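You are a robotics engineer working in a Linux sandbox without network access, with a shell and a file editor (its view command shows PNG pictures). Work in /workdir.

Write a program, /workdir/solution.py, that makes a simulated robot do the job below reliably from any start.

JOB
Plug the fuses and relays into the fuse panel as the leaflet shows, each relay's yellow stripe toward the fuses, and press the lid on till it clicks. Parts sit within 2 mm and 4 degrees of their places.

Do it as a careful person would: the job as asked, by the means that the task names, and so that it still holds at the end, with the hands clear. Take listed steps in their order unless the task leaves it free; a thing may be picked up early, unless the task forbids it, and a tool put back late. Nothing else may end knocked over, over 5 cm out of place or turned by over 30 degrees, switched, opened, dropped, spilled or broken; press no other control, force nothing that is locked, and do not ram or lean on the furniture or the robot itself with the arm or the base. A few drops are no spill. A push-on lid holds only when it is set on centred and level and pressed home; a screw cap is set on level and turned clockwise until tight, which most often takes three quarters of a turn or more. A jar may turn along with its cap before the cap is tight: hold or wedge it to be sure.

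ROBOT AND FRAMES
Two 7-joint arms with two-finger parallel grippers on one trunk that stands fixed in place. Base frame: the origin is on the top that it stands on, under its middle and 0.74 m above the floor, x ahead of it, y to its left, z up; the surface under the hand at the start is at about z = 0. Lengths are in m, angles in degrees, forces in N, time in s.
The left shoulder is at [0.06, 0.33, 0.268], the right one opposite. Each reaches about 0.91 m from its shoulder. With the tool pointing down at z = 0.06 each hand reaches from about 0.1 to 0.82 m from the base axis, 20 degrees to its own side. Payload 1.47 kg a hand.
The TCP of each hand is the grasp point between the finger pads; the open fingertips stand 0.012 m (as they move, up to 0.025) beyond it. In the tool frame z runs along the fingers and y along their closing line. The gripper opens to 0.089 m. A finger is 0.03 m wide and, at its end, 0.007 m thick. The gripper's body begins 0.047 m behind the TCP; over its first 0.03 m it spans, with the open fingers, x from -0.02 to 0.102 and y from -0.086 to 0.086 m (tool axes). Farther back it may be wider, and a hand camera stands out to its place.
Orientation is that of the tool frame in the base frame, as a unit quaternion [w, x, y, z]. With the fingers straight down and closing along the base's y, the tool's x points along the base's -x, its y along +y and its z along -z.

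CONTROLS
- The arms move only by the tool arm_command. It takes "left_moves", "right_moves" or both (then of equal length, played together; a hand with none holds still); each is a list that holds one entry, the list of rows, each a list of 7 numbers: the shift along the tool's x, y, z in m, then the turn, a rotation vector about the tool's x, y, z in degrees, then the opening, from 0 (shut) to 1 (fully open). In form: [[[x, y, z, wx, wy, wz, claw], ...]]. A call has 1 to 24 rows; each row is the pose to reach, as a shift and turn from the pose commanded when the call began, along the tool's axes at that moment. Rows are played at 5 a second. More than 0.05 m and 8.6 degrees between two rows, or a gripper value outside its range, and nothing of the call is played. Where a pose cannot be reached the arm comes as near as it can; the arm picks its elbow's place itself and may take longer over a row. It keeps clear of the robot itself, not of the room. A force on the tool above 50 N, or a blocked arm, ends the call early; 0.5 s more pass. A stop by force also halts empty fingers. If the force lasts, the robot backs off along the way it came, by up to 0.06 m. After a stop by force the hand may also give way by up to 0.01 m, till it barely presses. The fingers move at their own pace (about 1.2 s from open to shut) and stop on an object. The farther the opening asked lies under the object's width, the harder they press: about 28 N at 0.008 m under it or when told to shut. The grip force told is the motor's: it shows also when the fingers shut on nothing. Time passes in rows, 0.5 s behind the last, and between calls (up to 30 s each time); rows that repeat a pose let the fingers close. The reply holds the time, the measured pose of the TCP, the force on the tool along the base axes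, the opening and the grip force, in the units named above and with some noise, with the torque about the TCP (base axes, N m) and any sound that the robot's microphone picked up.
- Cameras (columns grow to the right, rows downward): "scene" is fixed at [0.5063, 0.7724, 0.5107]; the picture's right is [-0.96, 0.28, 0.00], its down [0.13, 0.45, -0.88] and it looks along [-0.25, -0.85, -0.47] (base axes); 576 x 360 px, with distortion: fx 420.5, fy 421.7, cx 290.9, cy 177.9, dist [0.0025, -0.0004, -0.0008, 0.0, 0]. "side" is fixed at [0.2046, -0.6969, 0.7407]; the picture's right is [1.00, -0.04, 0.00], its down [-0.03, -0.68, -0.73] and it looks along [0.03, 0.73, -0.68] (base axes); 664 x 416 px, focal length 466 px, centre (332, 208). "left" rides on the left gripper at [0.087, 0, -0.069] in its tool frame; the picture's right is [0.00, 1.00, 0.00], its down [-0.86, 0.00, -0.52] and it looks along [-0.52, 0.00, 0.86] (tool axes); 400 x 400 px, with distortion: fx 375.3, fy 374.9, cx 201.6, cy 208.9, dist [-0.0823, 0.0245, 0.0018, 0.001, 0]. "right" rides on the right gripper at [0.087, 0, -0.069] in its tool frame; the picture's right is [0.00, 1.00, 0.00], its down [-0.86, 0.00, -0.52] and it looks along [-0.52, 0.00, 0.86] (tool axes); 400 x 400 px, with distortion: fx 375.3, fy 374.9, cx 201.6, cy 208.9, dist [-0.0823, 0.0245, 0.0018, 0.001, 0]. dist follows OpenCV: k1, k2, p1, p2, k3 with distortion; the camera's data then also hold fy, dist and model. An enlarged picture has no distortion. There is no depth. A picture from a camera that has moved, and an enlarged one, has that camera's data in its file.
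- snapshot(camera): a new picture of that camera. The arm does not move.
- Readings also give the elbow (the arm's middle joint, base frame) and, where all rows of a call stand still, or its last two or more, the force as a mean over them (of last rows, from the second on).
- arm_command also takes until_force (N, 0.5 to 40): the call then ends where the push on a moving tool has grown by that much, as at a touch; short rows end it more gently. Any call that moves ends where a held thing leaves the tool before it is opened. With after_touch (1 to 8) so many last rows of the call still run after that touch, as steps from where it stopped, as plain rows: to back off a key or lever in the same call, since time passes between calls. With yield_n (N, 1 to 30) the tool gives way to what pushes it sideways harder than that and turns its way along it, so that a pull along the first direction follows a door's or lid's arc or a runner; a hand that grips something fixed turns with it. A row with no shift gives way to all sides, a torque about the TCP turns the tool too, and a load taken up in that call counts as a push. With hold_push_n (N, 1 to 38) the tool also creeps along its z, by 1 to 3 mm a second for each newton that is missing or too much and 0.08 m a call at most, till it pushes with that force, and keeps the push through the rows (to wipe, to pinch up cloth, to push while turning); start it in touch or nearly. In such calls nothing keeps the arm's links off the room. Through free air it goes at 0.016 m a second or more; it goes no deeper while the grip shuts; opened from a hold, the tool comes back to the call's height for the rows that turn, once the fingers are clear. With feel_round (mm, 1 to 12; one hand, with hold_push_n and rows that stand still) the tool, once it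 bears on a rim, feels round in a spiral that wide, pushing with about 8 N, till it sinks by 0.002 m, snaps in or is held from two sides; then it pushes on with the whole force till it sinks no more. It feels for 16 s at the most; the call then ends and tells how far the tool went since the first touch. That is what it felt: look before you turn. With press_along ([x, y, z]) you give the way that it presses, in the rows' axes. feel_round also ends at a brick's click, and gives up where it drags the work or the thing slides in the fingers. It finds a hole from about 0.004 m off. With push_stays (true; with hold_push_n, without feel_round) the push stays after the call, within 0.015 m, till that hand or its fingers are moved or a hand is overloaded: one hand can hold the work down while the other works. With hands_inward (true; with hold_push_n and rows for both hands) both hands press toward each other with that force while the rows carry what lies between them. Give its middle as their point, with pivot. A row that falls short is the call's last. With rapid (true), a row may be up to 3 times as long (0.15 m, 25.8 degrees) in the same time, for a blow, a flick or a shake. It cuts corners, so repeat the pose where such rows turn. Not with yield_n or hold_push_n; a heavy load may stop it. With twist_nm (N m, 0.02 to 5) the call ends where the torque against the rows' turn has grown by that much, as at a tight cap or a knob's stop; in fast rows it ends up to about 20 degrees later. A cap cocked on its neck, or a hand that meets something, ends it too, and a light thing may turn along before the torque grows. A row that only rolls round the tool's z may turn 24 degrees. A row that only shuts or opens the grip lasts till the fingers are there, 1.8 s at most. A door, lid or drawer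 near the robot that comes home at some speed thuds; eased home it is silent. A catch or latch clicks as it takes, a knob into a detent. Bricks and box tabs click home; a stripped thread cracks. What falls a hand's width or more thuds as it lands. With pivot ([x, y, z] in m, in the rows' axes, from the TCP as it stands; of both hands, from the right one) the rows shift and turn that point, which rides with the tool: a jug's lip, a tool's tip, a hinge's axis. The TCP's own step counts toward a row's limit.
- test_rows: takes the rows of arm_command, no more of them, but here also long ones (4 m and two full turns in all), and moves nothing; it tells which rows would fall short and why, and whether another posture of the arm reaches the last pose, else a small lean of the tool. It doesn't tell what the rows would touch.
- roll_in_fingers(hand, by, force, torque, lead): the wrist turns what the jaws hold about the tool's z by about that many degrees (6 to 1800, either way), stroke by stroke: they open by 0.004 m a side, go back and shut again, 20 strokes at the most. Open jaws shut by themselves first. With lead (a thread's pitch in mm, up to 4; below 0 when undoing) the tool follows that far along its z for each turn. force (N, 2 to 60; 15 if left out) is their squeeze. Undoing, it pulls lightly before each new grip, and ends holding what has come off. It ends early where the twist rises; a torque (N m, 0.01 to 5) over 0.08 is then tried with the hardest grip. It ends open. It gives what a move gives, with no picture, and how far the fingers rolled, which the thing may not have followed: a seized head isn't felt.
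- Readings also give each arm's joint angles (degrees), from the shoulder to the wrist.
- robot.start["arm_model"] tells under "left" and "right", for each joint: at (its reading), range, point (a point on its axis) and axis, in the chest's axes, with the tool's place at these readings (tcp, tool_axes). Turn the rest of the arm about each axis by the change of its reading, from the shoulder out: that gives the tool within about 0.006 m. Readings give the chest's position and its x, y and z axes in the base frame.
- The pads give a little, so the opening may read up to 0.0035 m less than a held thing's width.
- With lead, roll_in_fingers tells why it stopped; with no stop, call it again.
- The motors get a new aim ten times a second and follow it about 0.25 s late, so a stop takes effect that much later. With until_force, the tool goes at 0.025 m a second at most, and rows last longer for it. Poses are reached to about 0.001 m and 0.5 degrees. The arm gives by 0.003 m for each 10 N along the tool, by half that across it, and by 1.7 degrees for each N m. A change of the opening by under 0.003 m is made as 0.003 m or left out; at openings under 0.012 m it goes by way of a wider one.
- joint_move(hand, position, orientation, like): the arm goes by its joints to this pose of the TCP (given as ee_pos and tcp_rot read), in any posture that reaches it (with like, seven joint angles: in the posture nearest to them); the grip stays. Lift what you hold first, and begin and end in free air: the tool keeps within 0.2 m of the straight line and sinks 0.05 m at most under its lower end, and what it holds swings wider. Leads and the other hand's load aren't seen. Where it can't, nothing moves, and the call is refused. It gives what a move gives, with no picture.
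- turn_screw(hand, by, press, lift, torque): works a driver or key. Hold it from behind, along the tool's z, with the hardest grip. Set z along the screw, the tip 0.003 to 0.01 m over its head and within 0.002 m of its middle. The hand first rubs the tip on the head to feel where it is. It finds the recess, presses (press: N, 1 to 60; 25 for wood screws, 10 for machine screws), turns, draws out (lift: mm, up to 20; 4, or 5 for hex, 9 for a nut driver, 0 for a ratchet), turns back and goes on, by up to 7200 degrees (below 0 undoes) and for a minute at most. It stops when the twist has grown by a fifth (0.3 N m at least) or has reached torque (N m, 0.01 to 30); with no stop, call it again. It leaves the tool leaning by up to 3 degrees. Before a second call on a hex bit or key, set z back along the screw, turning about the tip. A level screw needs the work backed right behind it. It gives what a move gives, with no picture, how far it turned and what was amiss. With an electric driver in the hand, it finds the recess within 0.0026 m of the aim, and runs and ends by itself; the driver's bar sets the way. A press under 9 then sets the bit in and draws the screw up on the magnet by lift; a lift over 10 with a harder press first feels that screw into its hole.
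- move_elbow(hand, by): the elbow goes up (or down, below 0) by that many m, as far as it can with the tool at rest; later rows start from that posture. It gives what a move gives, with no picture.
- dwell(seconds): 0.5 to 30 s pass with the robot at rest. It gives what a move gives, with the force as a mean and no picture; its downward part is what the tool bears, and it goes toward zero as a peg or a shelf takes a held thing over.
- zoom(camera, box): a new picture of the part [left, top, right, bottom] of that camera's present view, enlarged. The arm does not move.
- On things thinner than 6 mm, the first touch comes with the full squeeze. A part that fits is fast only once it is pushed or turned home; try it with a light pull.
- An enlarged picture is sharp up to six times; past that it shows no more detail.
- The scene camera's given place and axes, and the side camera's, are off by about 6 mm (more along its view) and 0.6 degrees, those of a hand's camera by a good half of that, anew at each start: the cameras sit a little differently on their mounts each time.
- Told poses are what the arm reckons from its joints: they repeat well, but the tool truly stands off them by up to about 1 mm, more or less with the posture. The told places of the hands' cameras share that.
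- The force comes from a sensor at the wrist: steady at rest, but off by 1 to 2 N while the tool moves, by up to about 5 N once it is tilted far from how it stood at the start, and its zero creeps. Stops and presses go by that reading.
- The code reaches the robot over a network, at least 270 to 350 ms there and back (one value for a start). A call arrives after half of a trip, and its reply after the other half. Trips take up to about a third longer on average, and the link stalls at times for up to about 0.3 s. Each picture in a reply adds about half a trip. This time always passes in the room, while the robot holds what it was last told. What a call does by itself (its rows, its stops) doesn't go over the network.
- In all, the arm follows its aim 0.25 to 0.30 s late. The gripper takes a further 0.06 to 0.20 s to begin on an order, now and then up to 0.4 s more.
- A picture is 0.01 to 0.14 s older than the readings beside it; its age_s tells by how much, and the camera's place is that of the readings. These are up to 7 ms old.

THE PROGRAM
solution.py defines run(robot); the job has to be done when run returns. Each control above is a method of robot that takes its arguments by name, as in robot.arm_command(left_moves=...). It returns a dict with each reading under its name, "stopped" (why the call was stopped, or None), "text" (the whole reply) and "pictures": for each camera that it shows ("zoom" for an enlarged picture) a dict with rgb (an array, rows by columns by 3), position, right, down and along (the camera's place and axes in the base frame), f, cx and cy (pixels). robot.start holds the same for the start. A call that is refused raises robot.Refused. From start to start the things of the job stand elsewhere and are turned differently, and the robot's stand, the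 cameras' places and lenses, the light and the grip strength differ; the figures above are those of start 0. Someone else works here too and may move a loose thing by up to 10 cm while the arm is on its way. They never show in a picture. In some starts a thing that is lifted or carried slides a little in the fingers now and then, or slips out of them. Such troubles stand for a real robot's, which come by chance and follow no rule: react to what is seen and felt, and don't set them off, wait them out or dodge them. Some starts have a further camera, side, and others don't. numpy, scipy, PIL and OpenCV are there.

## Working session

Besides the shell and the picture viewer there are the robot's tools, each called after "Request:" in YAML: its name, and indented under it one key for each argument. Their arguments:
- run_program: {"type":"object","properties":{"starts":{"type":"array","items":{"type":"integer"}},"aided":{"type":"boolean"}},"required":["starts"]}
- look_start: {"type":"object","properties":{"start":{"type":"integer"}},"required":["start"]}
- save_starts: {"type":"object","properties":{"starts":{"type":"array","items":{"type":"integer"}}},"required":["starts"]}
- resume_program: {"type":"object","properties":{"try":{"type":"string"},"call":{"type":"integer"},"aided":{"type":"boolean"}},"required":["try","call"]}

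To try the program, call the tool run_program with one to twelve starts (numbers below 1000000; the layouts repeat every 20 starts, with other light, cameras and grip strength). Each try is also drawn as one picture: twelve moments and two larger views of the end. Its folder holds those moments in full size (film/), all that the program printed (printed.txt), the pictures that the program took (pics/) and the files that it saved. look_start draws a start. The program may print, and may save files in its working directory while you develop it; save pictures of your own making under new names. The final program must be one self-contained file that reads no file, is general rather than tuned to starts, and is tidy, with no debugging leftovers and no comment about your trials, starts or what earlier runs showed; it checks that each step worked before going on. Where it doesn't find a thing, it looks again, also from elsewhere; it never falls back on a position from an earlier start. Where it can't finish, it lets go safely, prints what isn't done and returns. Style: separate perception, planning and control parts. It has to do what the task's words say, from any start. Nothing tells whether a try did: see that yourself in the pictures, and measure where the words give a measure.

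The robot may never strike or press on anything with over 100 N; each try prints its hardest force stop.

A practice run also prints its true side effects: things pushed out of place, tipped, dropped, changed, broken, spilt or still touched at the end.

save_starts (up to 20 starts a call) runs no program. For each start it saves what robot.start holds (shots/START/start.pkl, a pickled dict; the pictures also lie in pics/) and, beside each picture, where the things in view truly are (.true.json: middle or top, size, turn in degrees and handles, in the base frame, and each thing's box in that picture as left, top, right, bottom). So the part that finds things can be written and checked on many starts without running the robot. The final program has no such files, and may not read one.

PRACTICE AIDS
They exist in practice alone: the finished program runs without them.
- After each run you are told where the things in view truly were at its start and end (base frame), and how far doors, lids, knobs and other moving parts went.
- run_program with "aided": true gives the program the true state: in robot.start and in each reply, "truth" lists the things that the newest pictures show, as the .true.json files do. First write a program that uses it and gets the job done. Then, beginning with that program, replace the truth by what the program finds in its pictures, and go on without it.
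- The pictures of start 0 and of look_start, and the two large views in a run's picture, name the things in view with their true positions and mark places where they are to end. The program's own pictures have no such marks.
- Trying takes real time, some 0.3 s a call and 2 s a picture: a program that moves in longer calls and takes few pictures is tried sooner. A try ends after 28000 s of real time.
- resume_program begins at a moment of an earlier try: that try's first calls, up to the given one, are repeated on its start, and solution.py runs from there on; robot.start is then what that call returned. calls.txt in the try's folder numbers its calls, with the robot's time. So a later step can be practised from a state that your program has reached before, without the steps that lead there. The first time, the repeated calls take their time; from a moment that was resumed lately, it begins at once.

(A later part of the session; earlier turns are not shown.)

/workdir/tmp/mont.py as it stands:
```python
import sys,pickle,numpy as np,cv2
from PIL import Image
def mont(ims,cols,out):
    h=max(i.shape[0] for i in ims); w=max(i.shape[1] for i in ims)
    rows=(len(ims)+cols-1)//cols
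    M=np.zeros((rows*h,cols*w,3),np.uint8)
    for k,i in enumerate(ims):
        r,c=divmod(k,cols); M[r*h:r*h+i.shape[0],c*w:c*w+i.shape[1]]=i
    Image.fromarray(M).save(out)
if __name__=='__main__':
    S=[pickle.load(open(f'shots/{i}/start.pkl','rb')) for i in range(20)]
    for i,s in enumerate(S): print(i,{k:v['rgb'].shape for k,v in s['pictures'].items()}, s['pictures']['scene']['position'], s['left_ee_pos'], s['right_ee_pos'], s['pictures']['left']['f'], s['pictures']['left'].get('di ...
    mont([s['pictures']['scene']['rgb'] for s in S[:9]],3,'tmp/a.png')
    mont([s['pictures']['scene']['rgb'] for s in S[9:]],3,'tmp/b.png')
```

```bash
cd /workdir && cat src/70_arm.py src/72_cell.py
```

```text
# --------------------------------------------------------------------------------------------------
# Control: one arm
# --------------------------------------------------------------------------------------------------

MAX_ROWS = 24
GIVE_PER_NEWTON = 0.3 * MM


class Trouble(Exception):
    """A step did not work out."""


@dataclass
class Load:
    """What a hand holds: a part, or else the lid."""
    grasp: Grasp
    part: Part = None

    @property
    def name(self):
        return "lid" if self.part is None else self.part.kind.name


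class Arm:
    """One arm with its gripper and camera. Its poses are in the frame that both arms share."""

    def __init__(self, robot, side):
        self.robot, self.side = robot, side
        self.sign = 1 if side == "left" else -1
        self.kinematics = Kinematics(robot.start, side)
        self.world = np.eye(4)
        self.mount = np.eye(4)
        self.note(robot.start)
        self.claw = 1.0
        self.load = None
        self.watching = None
        self.picture = robot.start["pictures"][side]
        self.camera = inverse(self.told) @ View(self.picture).told

    def note(self, reply):
        self.told = pose_of(
            Rotation.from_quat(np.roll(reply[f"{self.side}_tcp_rot"], -1)).as_matrix(),
            reply[f"{self.side}_ee_pos"])
        self.force = np.array(reply[f"{self.side}_wrist_force"])
        self.opening = reply[f"{self.side}_opening"]
        self.joints = np.array(reply[f"{self.side}_joint angles"])
        self.stopped = reply["stopped"]
        heard = " ".join(line for line in reply["text"].splitlines() if line.startswith("heard"))
        self.snapped = "snap" in heard or "click" in heard

    @property
    def tcp(self):
        return self.world @ self.told

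    def posture_for(self, target):
        return self.kinematics.solve(inverse(self.world) @ target)

    def reaches(self, target):
        return all(self.posture_for(pose) is not None for pose in (target, drawn_back(target)))

    def rows(self, step, stride=0.04):
        count = int(max(1, np.ceil(length(step[:3]) / stride), np.ceil(length(step[3:]) / 8)))
        return [[*map(float, step * k / count), self.claw] for k in range(1, count + 1)]

    def play(self, rows, **options):
        self.note(self.robot.arm_command(**{f"{self.side}_moves": [rows]}, **options))

    def move(self, target, stride=0.04, **options):
        """Go in a straight line. Tells whether the arm went without being stopped."""
        rows = self.rows(step_between(self.tcp, target), stride)
        while len(rows) > MAX_ROWS:
            self.play(rows[:MAX_ROWS], **options)
            if self.stopped:
                return False
            left = len(rows) - MAX_ROWS
            rows = self.rows(step_between(self.tcp, target), stride)
            if len(rows) > left + 2:
                return False
        self.play(rows, **options)
        return not self.stopped

    def is_at(self, target, reach, angle):
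        distance, turned = gap_between(self.tcp, target)
        return distance < reach and turned < angle

    def settle(self, target):
        """Go in a straight line through free air and take out what error remains."""
        for _ in range(3):
            if not self.move(target) or self.is_at(target, 0.35 * MM, 0.25):
                break
        if not self.is_at(target, 1.5 * MM, 1):
            raise Trouble(f"the {self.side} arm fell short of its aim")

    def feel_to(self, target, force):
        """Go slowly in a straight line until something is touched. Tells how much way is left."""
        self.move(target, stride=5 * MM, until_force=force)
        return gap_between(self.tcp, target)[0]

    def nudge(self, vector):
        self.play(self.rows(np.r_[vector @ self.tcp[:3, :3], 0, 0, 0], 5 * MM))

    def press(self, force):
        """Press along the fingers, giving way sideways. Tells whether something snapped."""
        self.play(self.rows(np.zeros(6)) * 9, hold_push_n=force, yield_n=2)
        return self.snapped

    def ease_off(self, unloaded):
        """Draw back until the force on the tool is about as it was without a load."""
        for _ in range(4):
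            push = self.force[2] - unloaded[2]
            if push < 2.5:
                break
            self.nudge(push * GIVE_PER_NEWTON * Z)

    def swing(self, target, obstacles=()):
        """Go by the joints if that keeps the hand off the obstacles. Tells whether it arrived."""
        told, like = inverse(self.world) @ target, self.posture_for(target)
        if like is None:
            return False
        for share in np.linspace(0, 1, 16)[1:-1]:
            tcp = self.world @ self.kinematics.forward(self.joints + share * (like - self.joints))[0]
            if clearance(obstacles, hand_at(tcp, self.opening)) < 0.025:
                return False
        orientation = np.roll(Rotation.from_matrix(told[:3, :3]).as_quat(), 1)
        try:
            self.note(self.robot.joint_move(hand=self.side, position=told[:3, 3].tolist(),
                                            orientation=orientation.tolist(), like=like.tolist()))
        except self.robot.Refused:
            return False
        return self.is_at(target, 5 * MM, 3)

    def grip(self, width):
        self.claw = float(np.clip(width / FULL_OPENING, 0, 1))
        self.play(self.rows(np.zeros(6)))

    def check_load(self):
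        """Raise trouble if the fingers have lost what they held."""
        if self.opening < 0.6 * self.load.grasp.width:
            load, self.load = self.load, None
            raise Trouble(f"the {load.name} is not in the {self.side} hand")

    def tool_for_camera(self, camera):
        return camera @ inverse(self.camera @ self.mount)

    def look(self, points=None):
        """A picture from the hand's camera, enlarged to the given points."""
        if points is None:
            picture = self.robot.snapshot(camera=self.side)["pictures"][self.side]
        else:
            whole = View(self.picture)
            whole.pose = self.tcp @ self.camera @ self.mount
            pixels = whole.project(points)
            side = int(np.clip(np.ptp(pixels, axis=0).max(), whole.size[0] / 6, whole.size[0]))
            corner = (pixels.min(0) + pixels.max(0) - side) / 2
            left, top = np.clip(corner, 0, whole.size - side).astype(int).tolist()
            reply = self.robot.zoom(camera=self.side, box=[left, top, left + side, top + side])
            picture = reply["pictures"]["zoom"]
        return View(picture, self.world, self.mount)

# --------------------------------------------------------------------------------------------------
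# Control: both arms in the scene
# --------------------------------------------------------------------------------------------------


class Cell:
    """The two arms and the scene that they move through."""

    def __init__(self, robot):
        self.scene = Scene()
        self.arms = [Arm(robot, side) for side in ("left", "right")]

    def other(self, arm):
        return self.arms[arm is self.arms[0]]

    def arms_for(self, place):
        """Both arms, first the one that has the place at a better distance."""
        return sorted(self.arms, key=lambda arm: abs(length((place - arm.kinematics.shoulder)[:2]) - 0.33))

    def travel(self, arm, target):
        """Draw back, swing over and come in along the fingers. Tells whether the arm arrived."""
        over = drawn_back(target)
        if not arm.reaches(target):
            return False
        if not arm.is_at(drawn_back(arm.tcp), 5 * MM, 1):
            arm.move(drawn_back(arm.tcp))
        if not arm.is_at(over, 2 * MM, 1) and not arm.swing(over, self.scene.fixtures()):
            hub = shift((0.3, 0.24 * arm.sign, 0.3)) @ TOOL_DOWN
            if not (arm.swing(hub) and arm.swing(over)):
                return False
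        if not arm.is_at(target, 2 * MM, 1):
            arm.move(target)
        return arm.is_at(target, 3 * MM, 2)

    def go(self, arm, target):
        if not self.travel(arm, target):
            raise Trouble(f"the {arm.side} arm found no way")

    def park(self, arm):
        place = upright((0.24, 0.54 * arm.sign, 0.32), -70 * arm.sign) @ TOOL_DOWN
        if not arm.is_at(place, 0.02, 10):
            self.go(arm, place)

    def aim(self, arm, cameras):
        """Take a hand's camera to the first of these poses that works out. Tells whether one did."""
        self.park(self.other(arm))
        if arm.claw < 1 and arm.load is None:
            arm.move(drawn_back(arm.tcp))
            arm.grip(FULL_OPENING)
        tools = (arm.tool_for_camera(camera) for camera in cameras)
        return any(clearance(self.scene.fixtures(), hand_at(tool, FULL_OPENING)) > 0.02 and self.travel(arm, tool)
                   for tool in tools)

    def aim_either(self, cameras):
        """The arm whose camera could be taken to one of these poses, or None."""
        for camera in cameras:
            for arm in self.arms_for(camera[:3, 3]):
                if arm.reaches(arm.tool_for_camera(camera)) and self.aim(arm, [camera]):
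                    return arm
        return None

    def look(self, arm, points=None):
        """A picture that knows which fixtures and fingers may be in its way."""
        view = arm.look(points)
        view.blockers = self.scene.fixtures() + [
            box.moved(hand.tcp) for hand in self.arms for box in finger_boxes(hand.opening)]
        return view
```

```bash
cd /workdir && cat src/74_scout.py src/76_handling.py
```

```text
# --------------------------------------------------------------------------------------------------
# Control: looking round
# --------------------------------------------------------------------------------------------------

SURE_FIT = 0.72
FAIR_FIT = 0.55
CLEAR_CHOICE = 5


class Scout:
    """Takes the cameras to where they are needed and keeps the scene up to date."""

    def __init__(self, cell):
        self.cell, self.scene = cell, cell.scene

    def get_bearings(self):
        self.find_panel()
        self.calibrate()
        self.find_trays()
        self.read_leaflet()

    def find_panel(self):
        for spot in ((0.3, -0.04, 0), (0.3, 0.14, 0), (0.3, -0.2, 0), (0.42, 0, 0), (0.2, 0, 0)):
            arm = self.cell.aim_either(overhead_views(spot))
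            self.scene.panel = arm and find_panel(self.cell.look(arm))
            if self.scene.panel is not None:
                return
        raise Trouble("the panel was not found")

    def calibrate(self):
        """Calibrate both cameras on the panel, which also puts both arms into one frame."""
        panels = [self.calibrate_camera(arm) for arm in self.cell.arms]
        self.scene.panel = upright(np.r_[np.mean(panels, 0)[:2, 3], PANEL_HEIGHT], yaw_of(np.mean(panels, 0)))
        for arm, panel in zip(self.cell.arms, panels):
            arm.world = shift(self.scene.panel[:3, 3] - panel[:3, 3])

    def calibrate_camera(self, arm):
        panel, views = self.scene.panel, []
        for swing in (0, 30):
            options = [[camera] for camera in calibration_views(panel, swing)]
            for cameras in options + [watching_views(panel, arm.sign)]:
                if self.cell.aim(arm, cameras):
                    views.append(arm.look(Box((0.085, 0.18, 0), pose=panel).corners()))
            found = calibrate(views, panel)
            if found is not None:
                arm.watching = arm.tcp
                arm.mount = found[0]
                return found[1]
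        raise Trouble(f"the {arm.side} camera could not be calibrated")

    def find_trays(self):
        for arm in self.cell.arms:
            guess = self.scene.panel @ shift(TRAY_OFFSET * [1, arm.sign, 1])
            arm = self.cell.aim_either(overhead_views(guess[:3, 3]))
            if arm is not None:
                guess = fit_tray(arm.look(around(guess[:3, 3], 0.085)), guess)
            self.scene.trays.append(guess)

    def read_leaflet(self):
        for y in self.scene.panel[1, 3] + np.array([-0.04, 0.12, -0.2, 0.28]):
            for distance, slant in ((0.5, 45), (0.46, 35)):
                arm = self.cell.aim_either([looking_at((0.6, y, 0.12), distance, 0, slant)])
                leaflet = arm and find_leaflet(arm.look())
                if leaflet is not None and self.read_plan(leaflet):
                    return
        raise Trouble("the leaflet could not be read")

    def read_plan(self, leaflet):
        """Face the leaflet and read its plan of the panel. Tells whether that worked."""
        middle = apply(leaflet, 0.14 * X)
        arm = self.cell.aim_either([looking_at(middle, far, yaw_of(leaflet), 45) for far in (0.48, 0.42)])
        view = arm and arm.look()
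        leaflet = view and find_leaflet(view)
        if leaflet is None:
            return False
        self.scene.leaflet = leaflet
        found = find_plan(view, leaflet @ shift(0.15 * X), (0.17, 0.23), 0.8 * MM)
        if found is not None:
            view = arm.look(Box((0.10, 0.16, 0), pose=found[0]).corners())
            found = find_plan(view, found[0], (0.04, 0.075), 0.2 * MM)
        self.scene.plan = found and read_plan(view, *found)
        return self.scene.plan is not None

    def survey(self, near):
        """Find what is missing: first from above, then from other sides and on top of things."""
        scene = self.scene
        spots = sorted(SURVEY_SPOTS, key=lambda spot: length(spot - near))
        rounds = [overhead_views] + [functools.partial(slanted_views, heading=heading) for heading in (180, 90, -90)]
        for views in rounds:
            doubtful = []
            for spot in spots:
                if scene.is_complete():
                    return
                arm = self.cell.aim_either(views(spot))
                if arm is not None:
                    view = self.cell.look(arm)
                    if scene.lid is None:
                        self.spot_lid(arm, view)
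                    doubtful += self.spot_parts(arm, view, thorough=views is not overhead_views)
            for _, part in sorted(doubtful, key=lambda entry: -entry[0])[:6]:
                if scene.missing(part.kind) and not scene.accounts_for(part.middle):
                    scene.loose.append(part)
                    self.inspect(part, looks=2)
        if not scene.is_complete():
            raise Trouble("not all parts were found")

    def spot_lid(self, arm, view):
        fits = [fit_lid([view], guess) for guess in guess_lids(view)]
        for pose, score in sorted(fits, key=lambda fit: -fit[1])[:2]:
            if score > 0.38 and self.scene.lid is None:
                pose, score = fit_lid([arm.look(LID_SHELL.moved(pose).corners())], pose)
                if score > FAIR_FIT:
                    self.scene.lid = pose
        view.blockers += self.scene.supports()

    def spot_parts(self, arm, view, thorough):
        """Take a closer look at each unexplained patch. Returns the fits that remain doubtful."""
        scene, doubtful, seen = self.scene, [], 0
        for patch in find_patches(view, 0.015, (0.006, 0.036), (0.014, 0.045)):
            kinds = [kind for kind in (FUSE, RELAY) if scene.missing(kind)]
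            if not kinds or seen == 8 or patch.strength < (0.008 if thorough else 0.018):
                break
            place = scene.ground_at(view, patch.pixel)
            if (scene.accounts_for(place) or not in_work_area(place) or (place[2] > 0 and not thorough)
                    or not view.frames(place + 0.02 * Z, 25) or not view.shows((place + 0.02 * Z)[None])[0]):
                continue
            seen += 1
            close = self.cell.look(arm, around(place + 0.01 * Z, 0.036))
            score, kind, pose = fit_part([close], place, (FUSE, RELAY))
            part = Part(kind, pose)
            if kind not in kinds or scene.accounts_for(part.middle):
                continue
            if score > SURE_FIT:
                scene.loose.append(part)
                self.settle(part, [close])
            elif score > 0.45:
                doubtful.append((score, part))
        return doubtful

    def settle(self, part, views):
        """Take a part to rest on the table where it must do so, or where that fits as well."""
        score = rate_part(part.kind, [EdgePicture(view, part.middle) for view in views], part.pose)
        distance, angle = gap_between(part.pose, part.kind.levelled(part.pose))
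        free = not self.scene.could_lean(part)
        part.known = len(views) > 1
        part.level = False
        if (free and distance < 0.012) or (distance < 3 * MM and angle < 6):
            level_score, pose = refit_part(views, part.kind, part.pose, level=True)
            if level_score > score - (0.1 if free else 0.03):
                part.pose, part.level = pose, True
                part.known |= free
        for view in views:
            part.note_colour(view)

    def inspect(self, part, looks):
        """Fit a part afresh to close views. Tells whether it is there; if not it is forgotten."""
        views = []
        for _ in range(looks):
            arm = self.cell.aim_either(close_views(self.scene, part, *views))
            if arm is not None:
                views.append(self.cell.look(arm, around(part.middle, 0.036)))
        floor = part.middle * [1, 1, 0] + Z * self.scene.floor_under(part.middle)
        score, kind, pose = fit_part(views, floor, (FUSE, RELAY)) if views else (0, None, None)
        if score < FAIR_FIT + 0.08 or kind is not part.kind:
            self.scene.loose.remove(part)
            return False
        part.pose = pose
        self.settle(part, views)
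        return True

    def confirm(self, arm, part):
        """Check with the hand over a part that it still lies there, and take its exact place."""
        view = self.cell.look(arm, around(part.middle, 0.033))
        score, pose = refit_part([view], part.kind, part.pose, part.level)
        if score < FAIR_FIT:
            raise Trouble(f"a {part.kind.name} is not where it was seen")
        part.pose = pose
        part.note_colour(view)

    def choose(self, socket):
        """The part for a socket, with more looks at it and its rival if their colours are close."""
        compared = []
        while True:
            self.survey(self.scene.panel[:3, 3] + 0.1 * X)
            part, rival, margin = choose_part(self.scene, socket)
            doubts = [other for other in self.scene.loose if not other.samples and other.kind is part.kind]
            doubts += [part, rival] if margin < CLEAR_CHOICE else [] if part.known else [part]
            doubts = [other for other in doubts if other not in compared]
            if not doubts or len(compared) > 8:
                return part
            compared.append(doubts[0])
            self.inspect(doubts[0], looks=2)
# --------------------------------------------------------------------------------------------------
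# Control: picking up, laying down and handing over
# --------------------------------------------------------------------------------------------------

HOVER = 0.075


class Handler:
    """Gets loose parts into a hand that holds them by the head."""

    def __init__(self, cell, scout):
        self.cell, self.scout, self.scene = cell, scout, cell.scene

    def reach_for(self, part, grasps):
        """Bring open fingers down to a part by the first grasp that works out: arm and grasp, or None."""
        choices = ((arm, grasp) for grasp in grasps for arm in self.cell.arms_for(part.middle)
                   if arm.reaches(grasp.tcp_for(part.pose))
                   and arm.reaches(shift(grasp.shove) @ grasp.tcp_for(part.pose)))
        for arm, grasp in itertools.islice(choices, 5):
            self.cell.park(self.cell.other(arm))
            arm.move(drawn_back(arm.tcp))
            arm.grip(grasp.opening)
            if not self.cell.travel(arm, grasp.tcp_for(part.pose) @ shift(-HOVER * Z)):
                continue
            self.scout.confirm(arm, part)
            tcp = grasp.tcp_for(part.pose)
            if room_to_reach(self.scene.obstacles(but=part), tcp, grasp.opening) > 0 and self.come_down(arm, tcp):
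                return arm, grasp
        return None

    def come_down(self, arm, tcp):
        """Go in along the fingers by feel. Tells whether the arm could; a touch on the way is trouble."""
        above = tcp @ shift(-0.05 * Z)
        arm.move(above)
        if not arm.is_at(above, 0.5 * MM, 0.5):
            arm.move(above)
        left = arm.feel_to(tcp, 5)
        touched = bool(arm.stopped)
        if touched and left < 3 * MM:
            arm.nudge(-MM * tcp[:3, 2])
            return True
        if touched:
            raise Trouble("the fingers met something on their way down")
        return arm.is_at(tcp, 2 * MM, 2)

    def pick(self, part, grasps):
        """Take a part up. Returns the arm that holds it, or None if no grasp could be reached."""
        arm, grasp = self.reach_for(part, grasps) or (None, None)
        if arm is not None:
            arm.grip(0)
            grasp.in_hand = inverse(arm.tcp) @ part.pose
            grasp.in_hand[1, 3] -= apply(grasp.in_hand, part.kind.middle)[1]
            arm.load = Load(grasp, part)
            arm.check_load()
            arm.move(drawn_back(arm.tcp), stride=0.025)
            arm.check_load()
        return arm

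    def lay_down(self, arm):
        """Lay the held part flat on a free spot."""
        part, grasp = arm.load.part, arm.load.grasp
        self.cell.park(self.cell.other(arm))
        poses = laying_poses(self.scene, part, grasp, arm.kinematics.shoulder)
        for tcp in itertools.islice(filter(lambda tcp: self.suits(arm, tcp), poses), 4):
            if self.cell.travel(arm, tcp @ shift(-0.045 * Z)):
                arm.check_load()
                arm.feel_to(tcp @ shift(0.5 * MM * Z), 3)
                part.pose = part.kind.levelled(arm.tcp @ grasp.in_hand)
                part.known = False
                self.let_go(arm, grasp.width + 0.016)
                return
        raise Trouble(f"there is no place to lay the {part.kind.name} down")

    def suits(self, arm, tcp):
        """Whether an arm can lay its part down like this, and one can take it up from there."""
        pins = (tcp @ arm.load.grasp.in_hand)[:3, 2]
        again = upright(tcp[:3, 3], bearing_of(-pins)) @ TOOL_DOWN
        return arm.reaches(tcp) and any(all(other.reaches(again @ turn(Z, yaw)) for yaw in (-20, 0, 20))
                                        for other in self.cell.arms)

    def let_go(self, arm, opening):
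        arm.grip(opening)
        arm.load = None
        arm.move(drawn_back(arm.tcp))

    def push(self, part):
        """Push a part to a freer place. Tells whether a way to do so was found."""
        arm, grasp = self.reach_for(part, shoves(self.scene, part)) or (None, None)
        if arm is not None:
            start = arm.tcp
            arm.feel_to(shift(grasp.shove) @ start, 9)
            gone = arm.tcp[:3, 3] - start[:3, 3]
            arm.nudge(-4 * MM * grasp.shove / length(grasp.shove))
            arm.move(drawn_back(arm.tcp))
            part.pose, part.known = shift(gone) @ part.pose, False
        return arm is not None

    def make_room(self, part):
        """Move a part that cannot be taken as it lies, or else one of its neighbours."""
        for mover in sorted(self.scene.loose, key=lambda other: length(other.middle - part.middle))[:3]:
            grasps = shifting_grasps(self.scene, mover)
            arm = self.pick(mover, [grasp for grasp in grasps if grasp.cost < 3.6])
            if arm is None and self.push(mover):
                return
            arm = arm or self.pick(mover, [grasp for grasp in grasps if grasp.cost >= 3.6])
            if arm is not None:
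                return self.lay_down(arm)
        raise Trouble(f"a {part.kind.name} is out of reach")

    def fetch(self, socket):
        """Get the part for a socket into a hand, held by its head. Returns that arm."""
        for _ in range(6):
            part = self.scout.choose(socket)
            giver = self.pick(part, giving_grasps(self.scene, part))
            if giver is None:
                self.make_room(part)
            elif choose_part(self.scene, socket)[0] is not part:
                self.lay_down(giver)
            else:
                return self.hand_over(giver)
        raise Trouble("the part could not be laid ready")

    def hand_over(self, giver):
        taker = self.cell.other(giver)
        part, grasp = giver.load.part, giver.load.grasp
        kind = part.kind
        self.cell.go(giver, giving_pose(giver.sign))
        giver.check_load()
        taker.grip(kind.size[1] + 0.024)
        self.cell.go(taker, taking_pose(giver.tcp, apply(grasp.in_hand, kind.middle)) @ shift(-0.045 * Z))

        view = self.cell.look(taker, kind.body.moved(giver.tcp @ grasp.in_hand).grown(0.016).corners())
        score, grasp.in_hand = fit_held([view], kind, giver.tcp, grasp.in_hand)
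        pose = giver.tcp @ grasp.in_hand
        pose = find_stripe(view, pose) if kind is RELAY else pose
        if score < 0.45 or pose is None or not is_takeable(kind, grasp.in_hand):
            raise Trouble(f"the {kind.name} does not sit right for handing over")

        tcp = taking_pose(giver.tcp, apply(grasp.in_hand, kind.middle))
        taker.move(tcp @ shift(-0.025 * Z))
        if taker.feel_to(tcp, 5) > 3 * MM:
            raise Trouble("the taking hand met something")
        taker.grip(0)
        in_hand = squared(inverse(taker.tcp) @ pose)
        in_hand[:2, 3] = apply(inverse(taker.tcp) @ pose, kind.middle)[0], 0
        taker.load = Load(Grasp(in_hand, kind.size[1], kind.size[1] + 0.012), part)
        taker.check_load()
        giver.grip(grasp.width + 0.016)
        giver.load = None
        giver.move(giver.tcp @ shift(-0.09 * Z))
        return taker
```

```bash
cd /workdir && cat src/78_fitting.py src/80_job.py dev/hook.py dev/load.py
```

```text
# --------------------------------------------------------------------------------------------------
# Control: plugging in and closing the lid
# --------------------------------------------------------------------------------------------------

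PRESSING_FORCE = 37
# Where to feel for the way in, in millimetres off the aim.
FEELING_PATTERN = [(0, 0), (1.6, 0), (-1.6, 0), (0, 1.6), (0, -1.6), (1.6, 1.6), (-1.6, -1.6), (1.6, -1.6),
                   (-1.6, 1.6), (3.2, 0), (-3.2, 0)]


class Fitter:
    """Puts what a hand holds onto the panel and presses it home."""

    def __init__(self, cell, handler):
        self.cell, self.handler, self.scene = cell, handler, cell.scene

    def plug(self, arm, socket):
        part, grasp = arm.load.part, arm.load.grasp
        watcher = self.cell.other(arm)
        watcher.grip(FULL_OPENING)
        self.cell.go(watcher, watcher.watching)
        seats = [self.scene.socket(socket) @ turn(Z, roll) for roll in ((0, 180) if part.kind is FUSE else (0,))]
        seats.sort(key=lambda seat: -grasp.tcp_for(seat)[0, 0] * (seat[0, 3] < 0.26))
        seat = next((seat for seat in seats if self.cell.travel(arm, grasp.tcp_for(shift(0.045 * Z) @ seat))), None)
        if seat is None:
            raise Trouble("the socket is out of reach")
        for pattern in (FEELING_PATTERN[:1], FEELING_PATTERN):
            self.line_up(arm, watcher, shift(0.045 * Z) @ seat)
            unloaded = arm.force
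            if self.feel_in(arm, grasp.tcp_for(seat), part.kind.pin_length, pattern):
                break
        else:
            raise Trouble("the pins did not find their slots")
        snapped = arm.snapped or self.press_home(arm, unloaded)
        arm.ease_off(unloaded)
        arm.grip(grasp.width + 6 * MM)
        arm.load = None
        arm.move(shift(0.05 * Z) @ arm.tcp)
        if not snapped:
            snapped = self.press_head(arm, seat @ shift(-part.kind.size[2] * Z))
        part.pose = seat
        if not snapped:
            raise Trouble(f"the {part.kind.name} did not snap home")
        self.scene.loose.remove(part)
        self.scene.seated[socket] = part

    def line_up(self, arm, watcher, hover):
        """Hold the part over its socket and see from both hands how it sits in the fingers."""
        kind, grasp = arm.load.part.kind, arm.load.grasp
        for _ in range(3):
            arm.settle(grasp.tcp_for(hover))
            arm.check_load()
            box = Box((0.05, 0.04, 0.05), pose=hover).corners()
            views = [self.cell.look(hand, box) for hand in (arm, watcher)]
            score, in_hand = fit_held(views, kind, arm.tcp, grasp.in_hand)
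            if score < 0.4:
                continue
            distance, angle = gap_between(in_hand, grasp.in_hand)
            grasp.in_hand = in_hand
            if distance < 3 * MM and angle < 5:
                return
        raise Trouble(f"the {kind.name} could not be made out in the fingers")

    def feel_in(self, arm, home, depth, pattern):
        """Come down lightly on the aim and round it, until the held thing goes part of the way in."""
        for offset in pattern:
            tcp = shift(np.r_[offset, 0] * MM) @ home
            arm.settle(shift((depth + 3 * MM) * Z) @ tcp)
            arm.check_load()
            arm.feel_to(shift(-MM * Z) @ tcp, 7)
            if arm.snapped or arm.tcp[2, 3] - home[2, 3] < depth - 3 * MM:
                return True
            arm.nudge(6 * MM * Z)
        return False

    def press_home(self, arm, unloaded):
        """Press until it snaps, at last with a little more than the usual force. Tells whether it did."""
        if arm.press(22) or arm.press(PRESSING_FORCE):
            return True
        arm.nudge(-(45 - arm.force[2] + unloaded[2]) * GIVE_PER_NEWTON * Z)
        return arm.snapped

    def press_head(self, arm, head):
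        """Press a part that stands in its socket with the shut fingertips. Tells whether it snapped."""
        arm.grip(0)
        tcp = placed(arm.tcp, head[:3, 3] + finger_reach(0) * Z)
        arm.settle(shift(0.02 * Z) @ tcp)
        unloaded = arm.force
        arm.feel_to(shift(-2 * MM * Z) @ tcp, 7)
        snapped = arm.snapped or self.press_home(arm, unloaded)
        home = arm.tcp[2, 3] - tcp[2, 3] < 1.2 * MM
        arm.ease_off(unloaded)
        arm.move(shift(0.04 * Z) @ arm.tcp)
        return snapped or home

    def take_lid(self):
        """Grip the lid by its handle and lift it. Returns the arm."""
        scene, cell = self.scene, self.cell
        seat = scene.panel @ LID_SEAT
        for arm, grasp in itertools.product(cell.arms_for(scene.lid[:3, 3]), lid_grasps()):
            tcp = grasp.tcp_for(scene.lid)
            if not (arm.reaches(grasp.tcp_for(seat)) and arm.reaches(tcp)
                    and room_to_reach(scene.tall_things(), tcp, grasp.opening) > 5 * MM):
                continue
            cell.park(cell.other(arm))
            if cell.travel(arm, tcp @ shift(-0.11 * Z)):
                break
        else:
            raise Trouble("the lid is out of reach")
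        scene.lid, score = fit_lid([self.look_past_lid(arm, scene.lid)], scene.lid)
        if score < 0.45:
            raise Trouble("the lid is not where it was seen")
        arm.grip(grasp.opening)
        if not self.handler.come_down(arm, grasp.tcp_for(scene.lid)):
            raise Trouble("the lid is out of reach")
        arm.grip(0)
        grasp.in_hand = inverse(arm.tcp) @ scene.lid
        grasp.in_hand[1, 3] = 0
        arm.load = Load(grasp)
        arm.check_load()
        return arm

    def look_past_lid(self, arm, lid):
        """A picture of the lid, which must not count as being in its own way."""
        view = arm.look(LID_SHELL.moved(lid).corners())
        view.blockers = [box.moved(hand.tcp) for hand in self.cell.arms for box in finger_boxes(hand.opening)]
        return view

    def close_lid(self):
        arm = self.take_lid()
        grasp = arm.load.grasp
        home = grasp.tcp_for(self.scene.panel @ LID_SEAT)
        high = home[2, 3] + 0.045
        for tcp in (arm.tcp, home):
            arm.move(placed(tcp, np.r_[tcp[:2, 3], high]), stride=0.02)
            arm.check_load()
        unloaded = arm.force
        if not self.feel_in(arm, home, 0.0085, FEELING_PATTERN):
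            raise Trouble("the lid did not go onto the panel")
        snapped = arm.snapped or self.press_home(arm, unloaded)
        arm.ease_off(unloaded)
        if not snapped:
            raise Trouble("the lid did not click")
        self.handler.let_go(arm, grasp.opening)

    def put_lid_back(self, arm):
        """Stand the held lid where it was taken from."""
        tcp = arm.load.grasp.tcp_for(self.scene.lid)
        high = max(arm.tcp[2, 3], tcp[2, 3] + 0.075)
        for pose in (arm.tcp, tcp):
            arm.move(placed(pose, np.r_[pose[:2, 3], high]), stride=0.02)
        arm.feel_to(shift(-5 * MM * Z) @ tcp, 4)
        self.handler.let_go(arm, 0.034)
# --------------------------------------------------------------------------------------------------
# The job
# --------------------------------------------------------------------------------------------------

ATTEMPTS = 7


class Job:
    def __init__(self, robot):
        self.cell = Cell(robot)
        self.scene = self.cell.scene
        self.scout = Scout(self.cell)
        self.handler = Handler(self.cell, self.scout)
        self.fitter = Fitter(self.cell, self.handler)
        self.left_to_do = [*SOCKETS, "lid"]

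    def do(self):
        for arm in self.cell.arms:
            self.cell.park(arm)
        self.scout.get_bearings()
        while self.left_to_do:
            self.persist(self.left_to_do[0])
            self.left_to_do.pop(0)

    def persist(self, step):
        """Do one step; after trouble, empty the hands and start it again with a new look round."""
        for _ in range(ATTEMPTS):
            try:
                self.empty_hands()
                if step in SOCKETS:
                    return self.fitter.plug(self.handler.fetch(step), step)
                self.scout.survey(self.scene.panel[:3, 3] + 0.1 * X)
                return self.fitter.close_lid()
            except Trouble as trouble:
                print(f"{step}: {trouble}")
                self.recover()
        raise Trouble(f"{step} failed {ATTEMPTS} times")

    def recover(self):
        try:
            self.empty_hands()
        except Trouble as trouble:
            print(trouble)
        self.scene.loose.clear()
        if not any(arm.load and arm.load.part is None for arm in self.cell.arms):
            self.scene.lid = None

    def empty_hands(self):
        """Draw the empty hands back and put down what the others hold."""
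        for arm in sorted(self.cell.arms, key=lambda arm: arm.load is not None):
            if arm.load is None:
                if arm.tcp[2, 3] < CRUISING_HEIGHT - 0.01 or self.cell.other(arm).load is not None:
                    arm.move(arm.tcp @ shift(-0.05 * Z))
            elif arm.load.part is None:
                self.fitter.put_lid_back(arm)
            else:
                self.handler.lay_down(arm)

    def stand_clear(self):
        self.recover()
        for arm in self.cell.arms:
            try:
                self.cell.park(arm)
            except Trouble as trouble:
                print(trouble)


def run(robot):
    job = Job(robot)
    try:
        job.do()
    except (Trouble, robot.Refused) as trouble:
        print(f"Giving up: {trouble}. Not done: {', '.join(job.left_to_do)}.")
    job.stand_clear()
import pickle, time, traceback
_run=run
LOG=[]; _ctx=[]; _state={}
def _fmt(a):
    if isinstance(a,Part): return f'{a.kind.name}@{np.round(a.middle*1000).astype(int).tolist()}'
    if isinstance(a,Arm): return a.side
    if isinstance(a,Kind): return a.name
    if isinstance(a,Grasp): return 'G(c%.1f w%.0f o%.0f)'%(a.cost,a.width*1e3,a.opening*1e3)
    if isinstance(a,View): return 'v%d'%getattr(a,'no',-1)
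    if isinstance(a,np.ndarray) and a.shape==(4,4): s=step_between(np.eye(4),a); return f'P{np.round(s[:3]*1000,1).tolist()}{np.round(s[3:],1).tolist()}'
    if isinstance(a,np.ndarray): return str(np.round(a,3).tolist()) if a.size<5 else 'arr'
    if isinstance(a,(list,tuple)): return '['+','.join(map(_fmt,a))+']' if len(a)<4 else f'[{len(a)}]'
    if isinstance(a,float): return '%.4g'%a
    if isinstance(a,(Scene,Scout,Cell,Handler,Fitter,Job)): return '.'
    return str(a)
_out=open('trace.txt','w')
def _say(s): _out.write('%4d %6.1f '%(_state.get('n',0),_state.get('t',0))+'  '*len(_ctx)+s+'\n'); _out.flush()
def _wrap(owner,name,enter=True):
    f=owner[name] if isinstance(owner,dict) else getattr(owner,name)
    def g(*a,**k):
        head=f'{name}({", ".join(x for x in map(_fmt,a) if x!=".")})'
        if enter: _say(head)
        _ctx.append(name)
        try: r=f(*a,**k)
        except Trouble as e: _ctx.pop(); _say(f'!! {name}: {e}'); raise
        _ctx.pop()
        if not enter: _say(head+' = '+_fmt(r))
        elif r is not None: _say('= '+_fmt(r))
        return r
    if isinstance(owner,dict): owner[name]=g
    else: setattr(owner,name,g)
for _n in 'find_panel calibrate find_trays read_leaflet survey inspect confirm choose'.split(): _wrap(Scout,_n)
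for _n in 'reach_for come_down pick lay_down push make_room fetch hand_over'.split(): _wrap(Handler,_n)
for _n in 'plug line_up feel_in press_home press_head take_lid close_lid put_lid_back'.split(): _wrap(Fitter,_n)
for _n in 'persist recover'.split(): _wrap(Job,_n)
for _n in 'fit_part refit_part fit_held find_stripe choose_part fit_lid'.split(): _wrap(globals(),_n,False)
_look=Arm.look
def _look2(s,points=None):
    v=_look(s,points); v.no=len(LOG)
    LOG.append(dict(tag='%d %s'%(v.no,_ctx[-1] if _ctx else ''),side=s.side,rgb=v.rgb,told=v.told,pose=v.pose.copy(),focal=v.focal,centre=v.centre,distortion=v.distortion,tcp=s.tcp,opening=s.opening,ctx=list(_ctx),hands=[(a.tcp,a.opening) for a in _state['arms']]))
    _say(f'picture {v.no} {s.side}'+(' zoom' if points is not None else '')); return v
Arm.look=_look2
_init=Job.__init__
def _init2(s,robot): _init(s,robot); _state['arms']=s.cell.arms; _state['job']=s
Job.__init__=_init2
def run(robot):
    def spy(name):
        f=getattr(robot,name)
        def g(**k):
            side=k.get('hand') or ('left' if 'left_moves' in k else 'right')
            try: o=f(**k)
            except robot.Refused as e: _state['n']=_state.get('n',0)+1; _say(f'~ {name} {side} REFUSED {str(e)[:110]}'); raise
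            _state['n']=_state.get('n',0)+1
            if name in('arm_command','joint_move'):
                _state['t']=o['time_s']
                extra=[l[:60] for l in o['text'].splitlines() if not l.startswith(('time','left','right','chest','head','stops so far'))]
                opts={x:y for x,y in k.items() if x in('until_force','hold_push_n')}
                _say(f'~ {name[0]} {side} {np.round(np.array(o[side+"_ee_pos"])*1000,1).tolist()} F{o[side+"_wrist_force"]} o{o[side+"_opening"]*1000:.1f} {opts or ""} {extra or ""}')
            return o
        setattr(robot,name,g)
    for n in('arm_command','joint_move','snapshot','zoom'): spy(n)
    t0=time.process_time()
    try: _run(robot)
    except Exception: traceback.print_exc(limit=-3)
    job=_state['job']
    print('left',job.left_to_do,'calls',_state['n'],'pics',len(LOG),'t',_state['t'],'cpu %.0f'%(time.process_time()-t0))
    for l in LOG: l['rgb']=cv2.imencode('.png',l['rgb'])[1]
    pickle.dump(dict(log=LOG,panel=job.scene.panel,trays=job.scene.trays,leaflet=job.scene.leaflet,plan=job.scene.plan,seated={k:p.samples for k,p in job.scene.seated.items()}),open('log.pkl','wb'))
import sys,json,glob,pickle,time,os
from PIL import Image
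sys.path.insert(0,'/workdir/tmp')
from mont import mont
for _f in sorted(glob.glob('/workdir/src/[1-8]*.py')): exec(compile(open(_f).read(),_f,'exec'))
np.set_printoptions(precision=3,suppress=True,linewidth=170)
def loadpic(f):
    j=json.load(open(f.replace('.png','.json'))); j['rgb']=np.array(Image.open(f).convert('RGB')); return j
def truth(layout):
    T={}
    for f in glob.glob(f'/workdir/shots/{layout%20}/pics/*.true.json'):
        for t in json.load(open(f))['things']: T[(t['name'],tuple(t['centre']))]=t
    return list(T.values())
def asview(l,mount=None):
    v=View.__new__(View); v.rgb=l['rgb']; v.told=l['told']; v.pose=l['pose'].copy(); v.focal=l['focal']; v.centre=l['centre']; v.distortion=l['distortion']; v.size=np.array(v.rgb.shape[1::-1]); v.blockers=[]
    return v
def log(run): return pickle.load(open(f'/workdir/runs/{run}/log.pkl','rb'))
def show(L,cols=6,size=300,out='/workdir/tmp/a.png'):
    ims=[]
    for l in L:
        im,tag=(l['rgb'],l['tag']+' '+l['side']) if isinstance(l,dict) else l
        f=size/max(im.shape[:2]); im=cv2.resize(im,None,fx=f,fy=f,interpolation=cv2.INTER_AREA); cv2.putText(im,tag,(3,12),0,0.45,(255,0,255),1); ims.append(im)
    mont(ims,cols,out)
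RUNS=sorted(os.path.basename(d) for d in glob.glob('/workdir/runs/01[01]_start*'))
def fixed(run):
    """log with mounts recomputed"""
    f=f'/workdir/tmp/fix_{run}.pkl'
    if os.path.exists(f): return pickle.load(open(f,'rb'))
    L=log(run); p=find_panel(asview(L[0])); fit={}
    for side in('left','right'): fit[side]=calibrate([asview(l) for l in L if l['tag']=='cal' and l['side']==side],p)
    panel=upright(np.r_[(fit['left'][1][:2,3]+fit['right'][1][:2,3])/2,PANEL_HEIGHT],(yaw_of(fit['left'][1])+yaw_of(fit['right'][1]))/2)
    L=[l for l in L if l['tag']!='fit']
    for l in L:
        m,q=fit[l['side']]; w=shift(panel[:3,3]-q[:3,3]); l['pose']=w@l['told']@m; l['tcp']=w@l['tcp']
    pickle.dump((L,panel),open(f,'wb')); return L,panel
def draw(v,outline,pose,col=(255,0,255),im=None):
    im=v.rgb.copy() if im is None else im
    for p in v.project(outline.seen(v,pose)[0]): cv2.circle(im,(int(round(p[0]*8)),int(round(p[1]*8))),10,col,-1,cv2.LINE_AA,3)
    return im
def groups(L):
    G={}
    for l in L:
        if l['tag'] in('part','near'): G.setdefault(tuple(l['truth']['centre']),[]).append(l)
    return list(G.values())
def last(start): return sorted(glob.glob(f'/workdir/runs/*_start{start}'))[-1]
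def log2(start):
    D=pickle.load(open((last(start) if isinstance(start,int) else '/workdir/runs/'+start)+'/log.pkl','rb'))
    for l in D['log']: l['rgb']=cv2.imdecode(l['rgb'],1)
    return D
```

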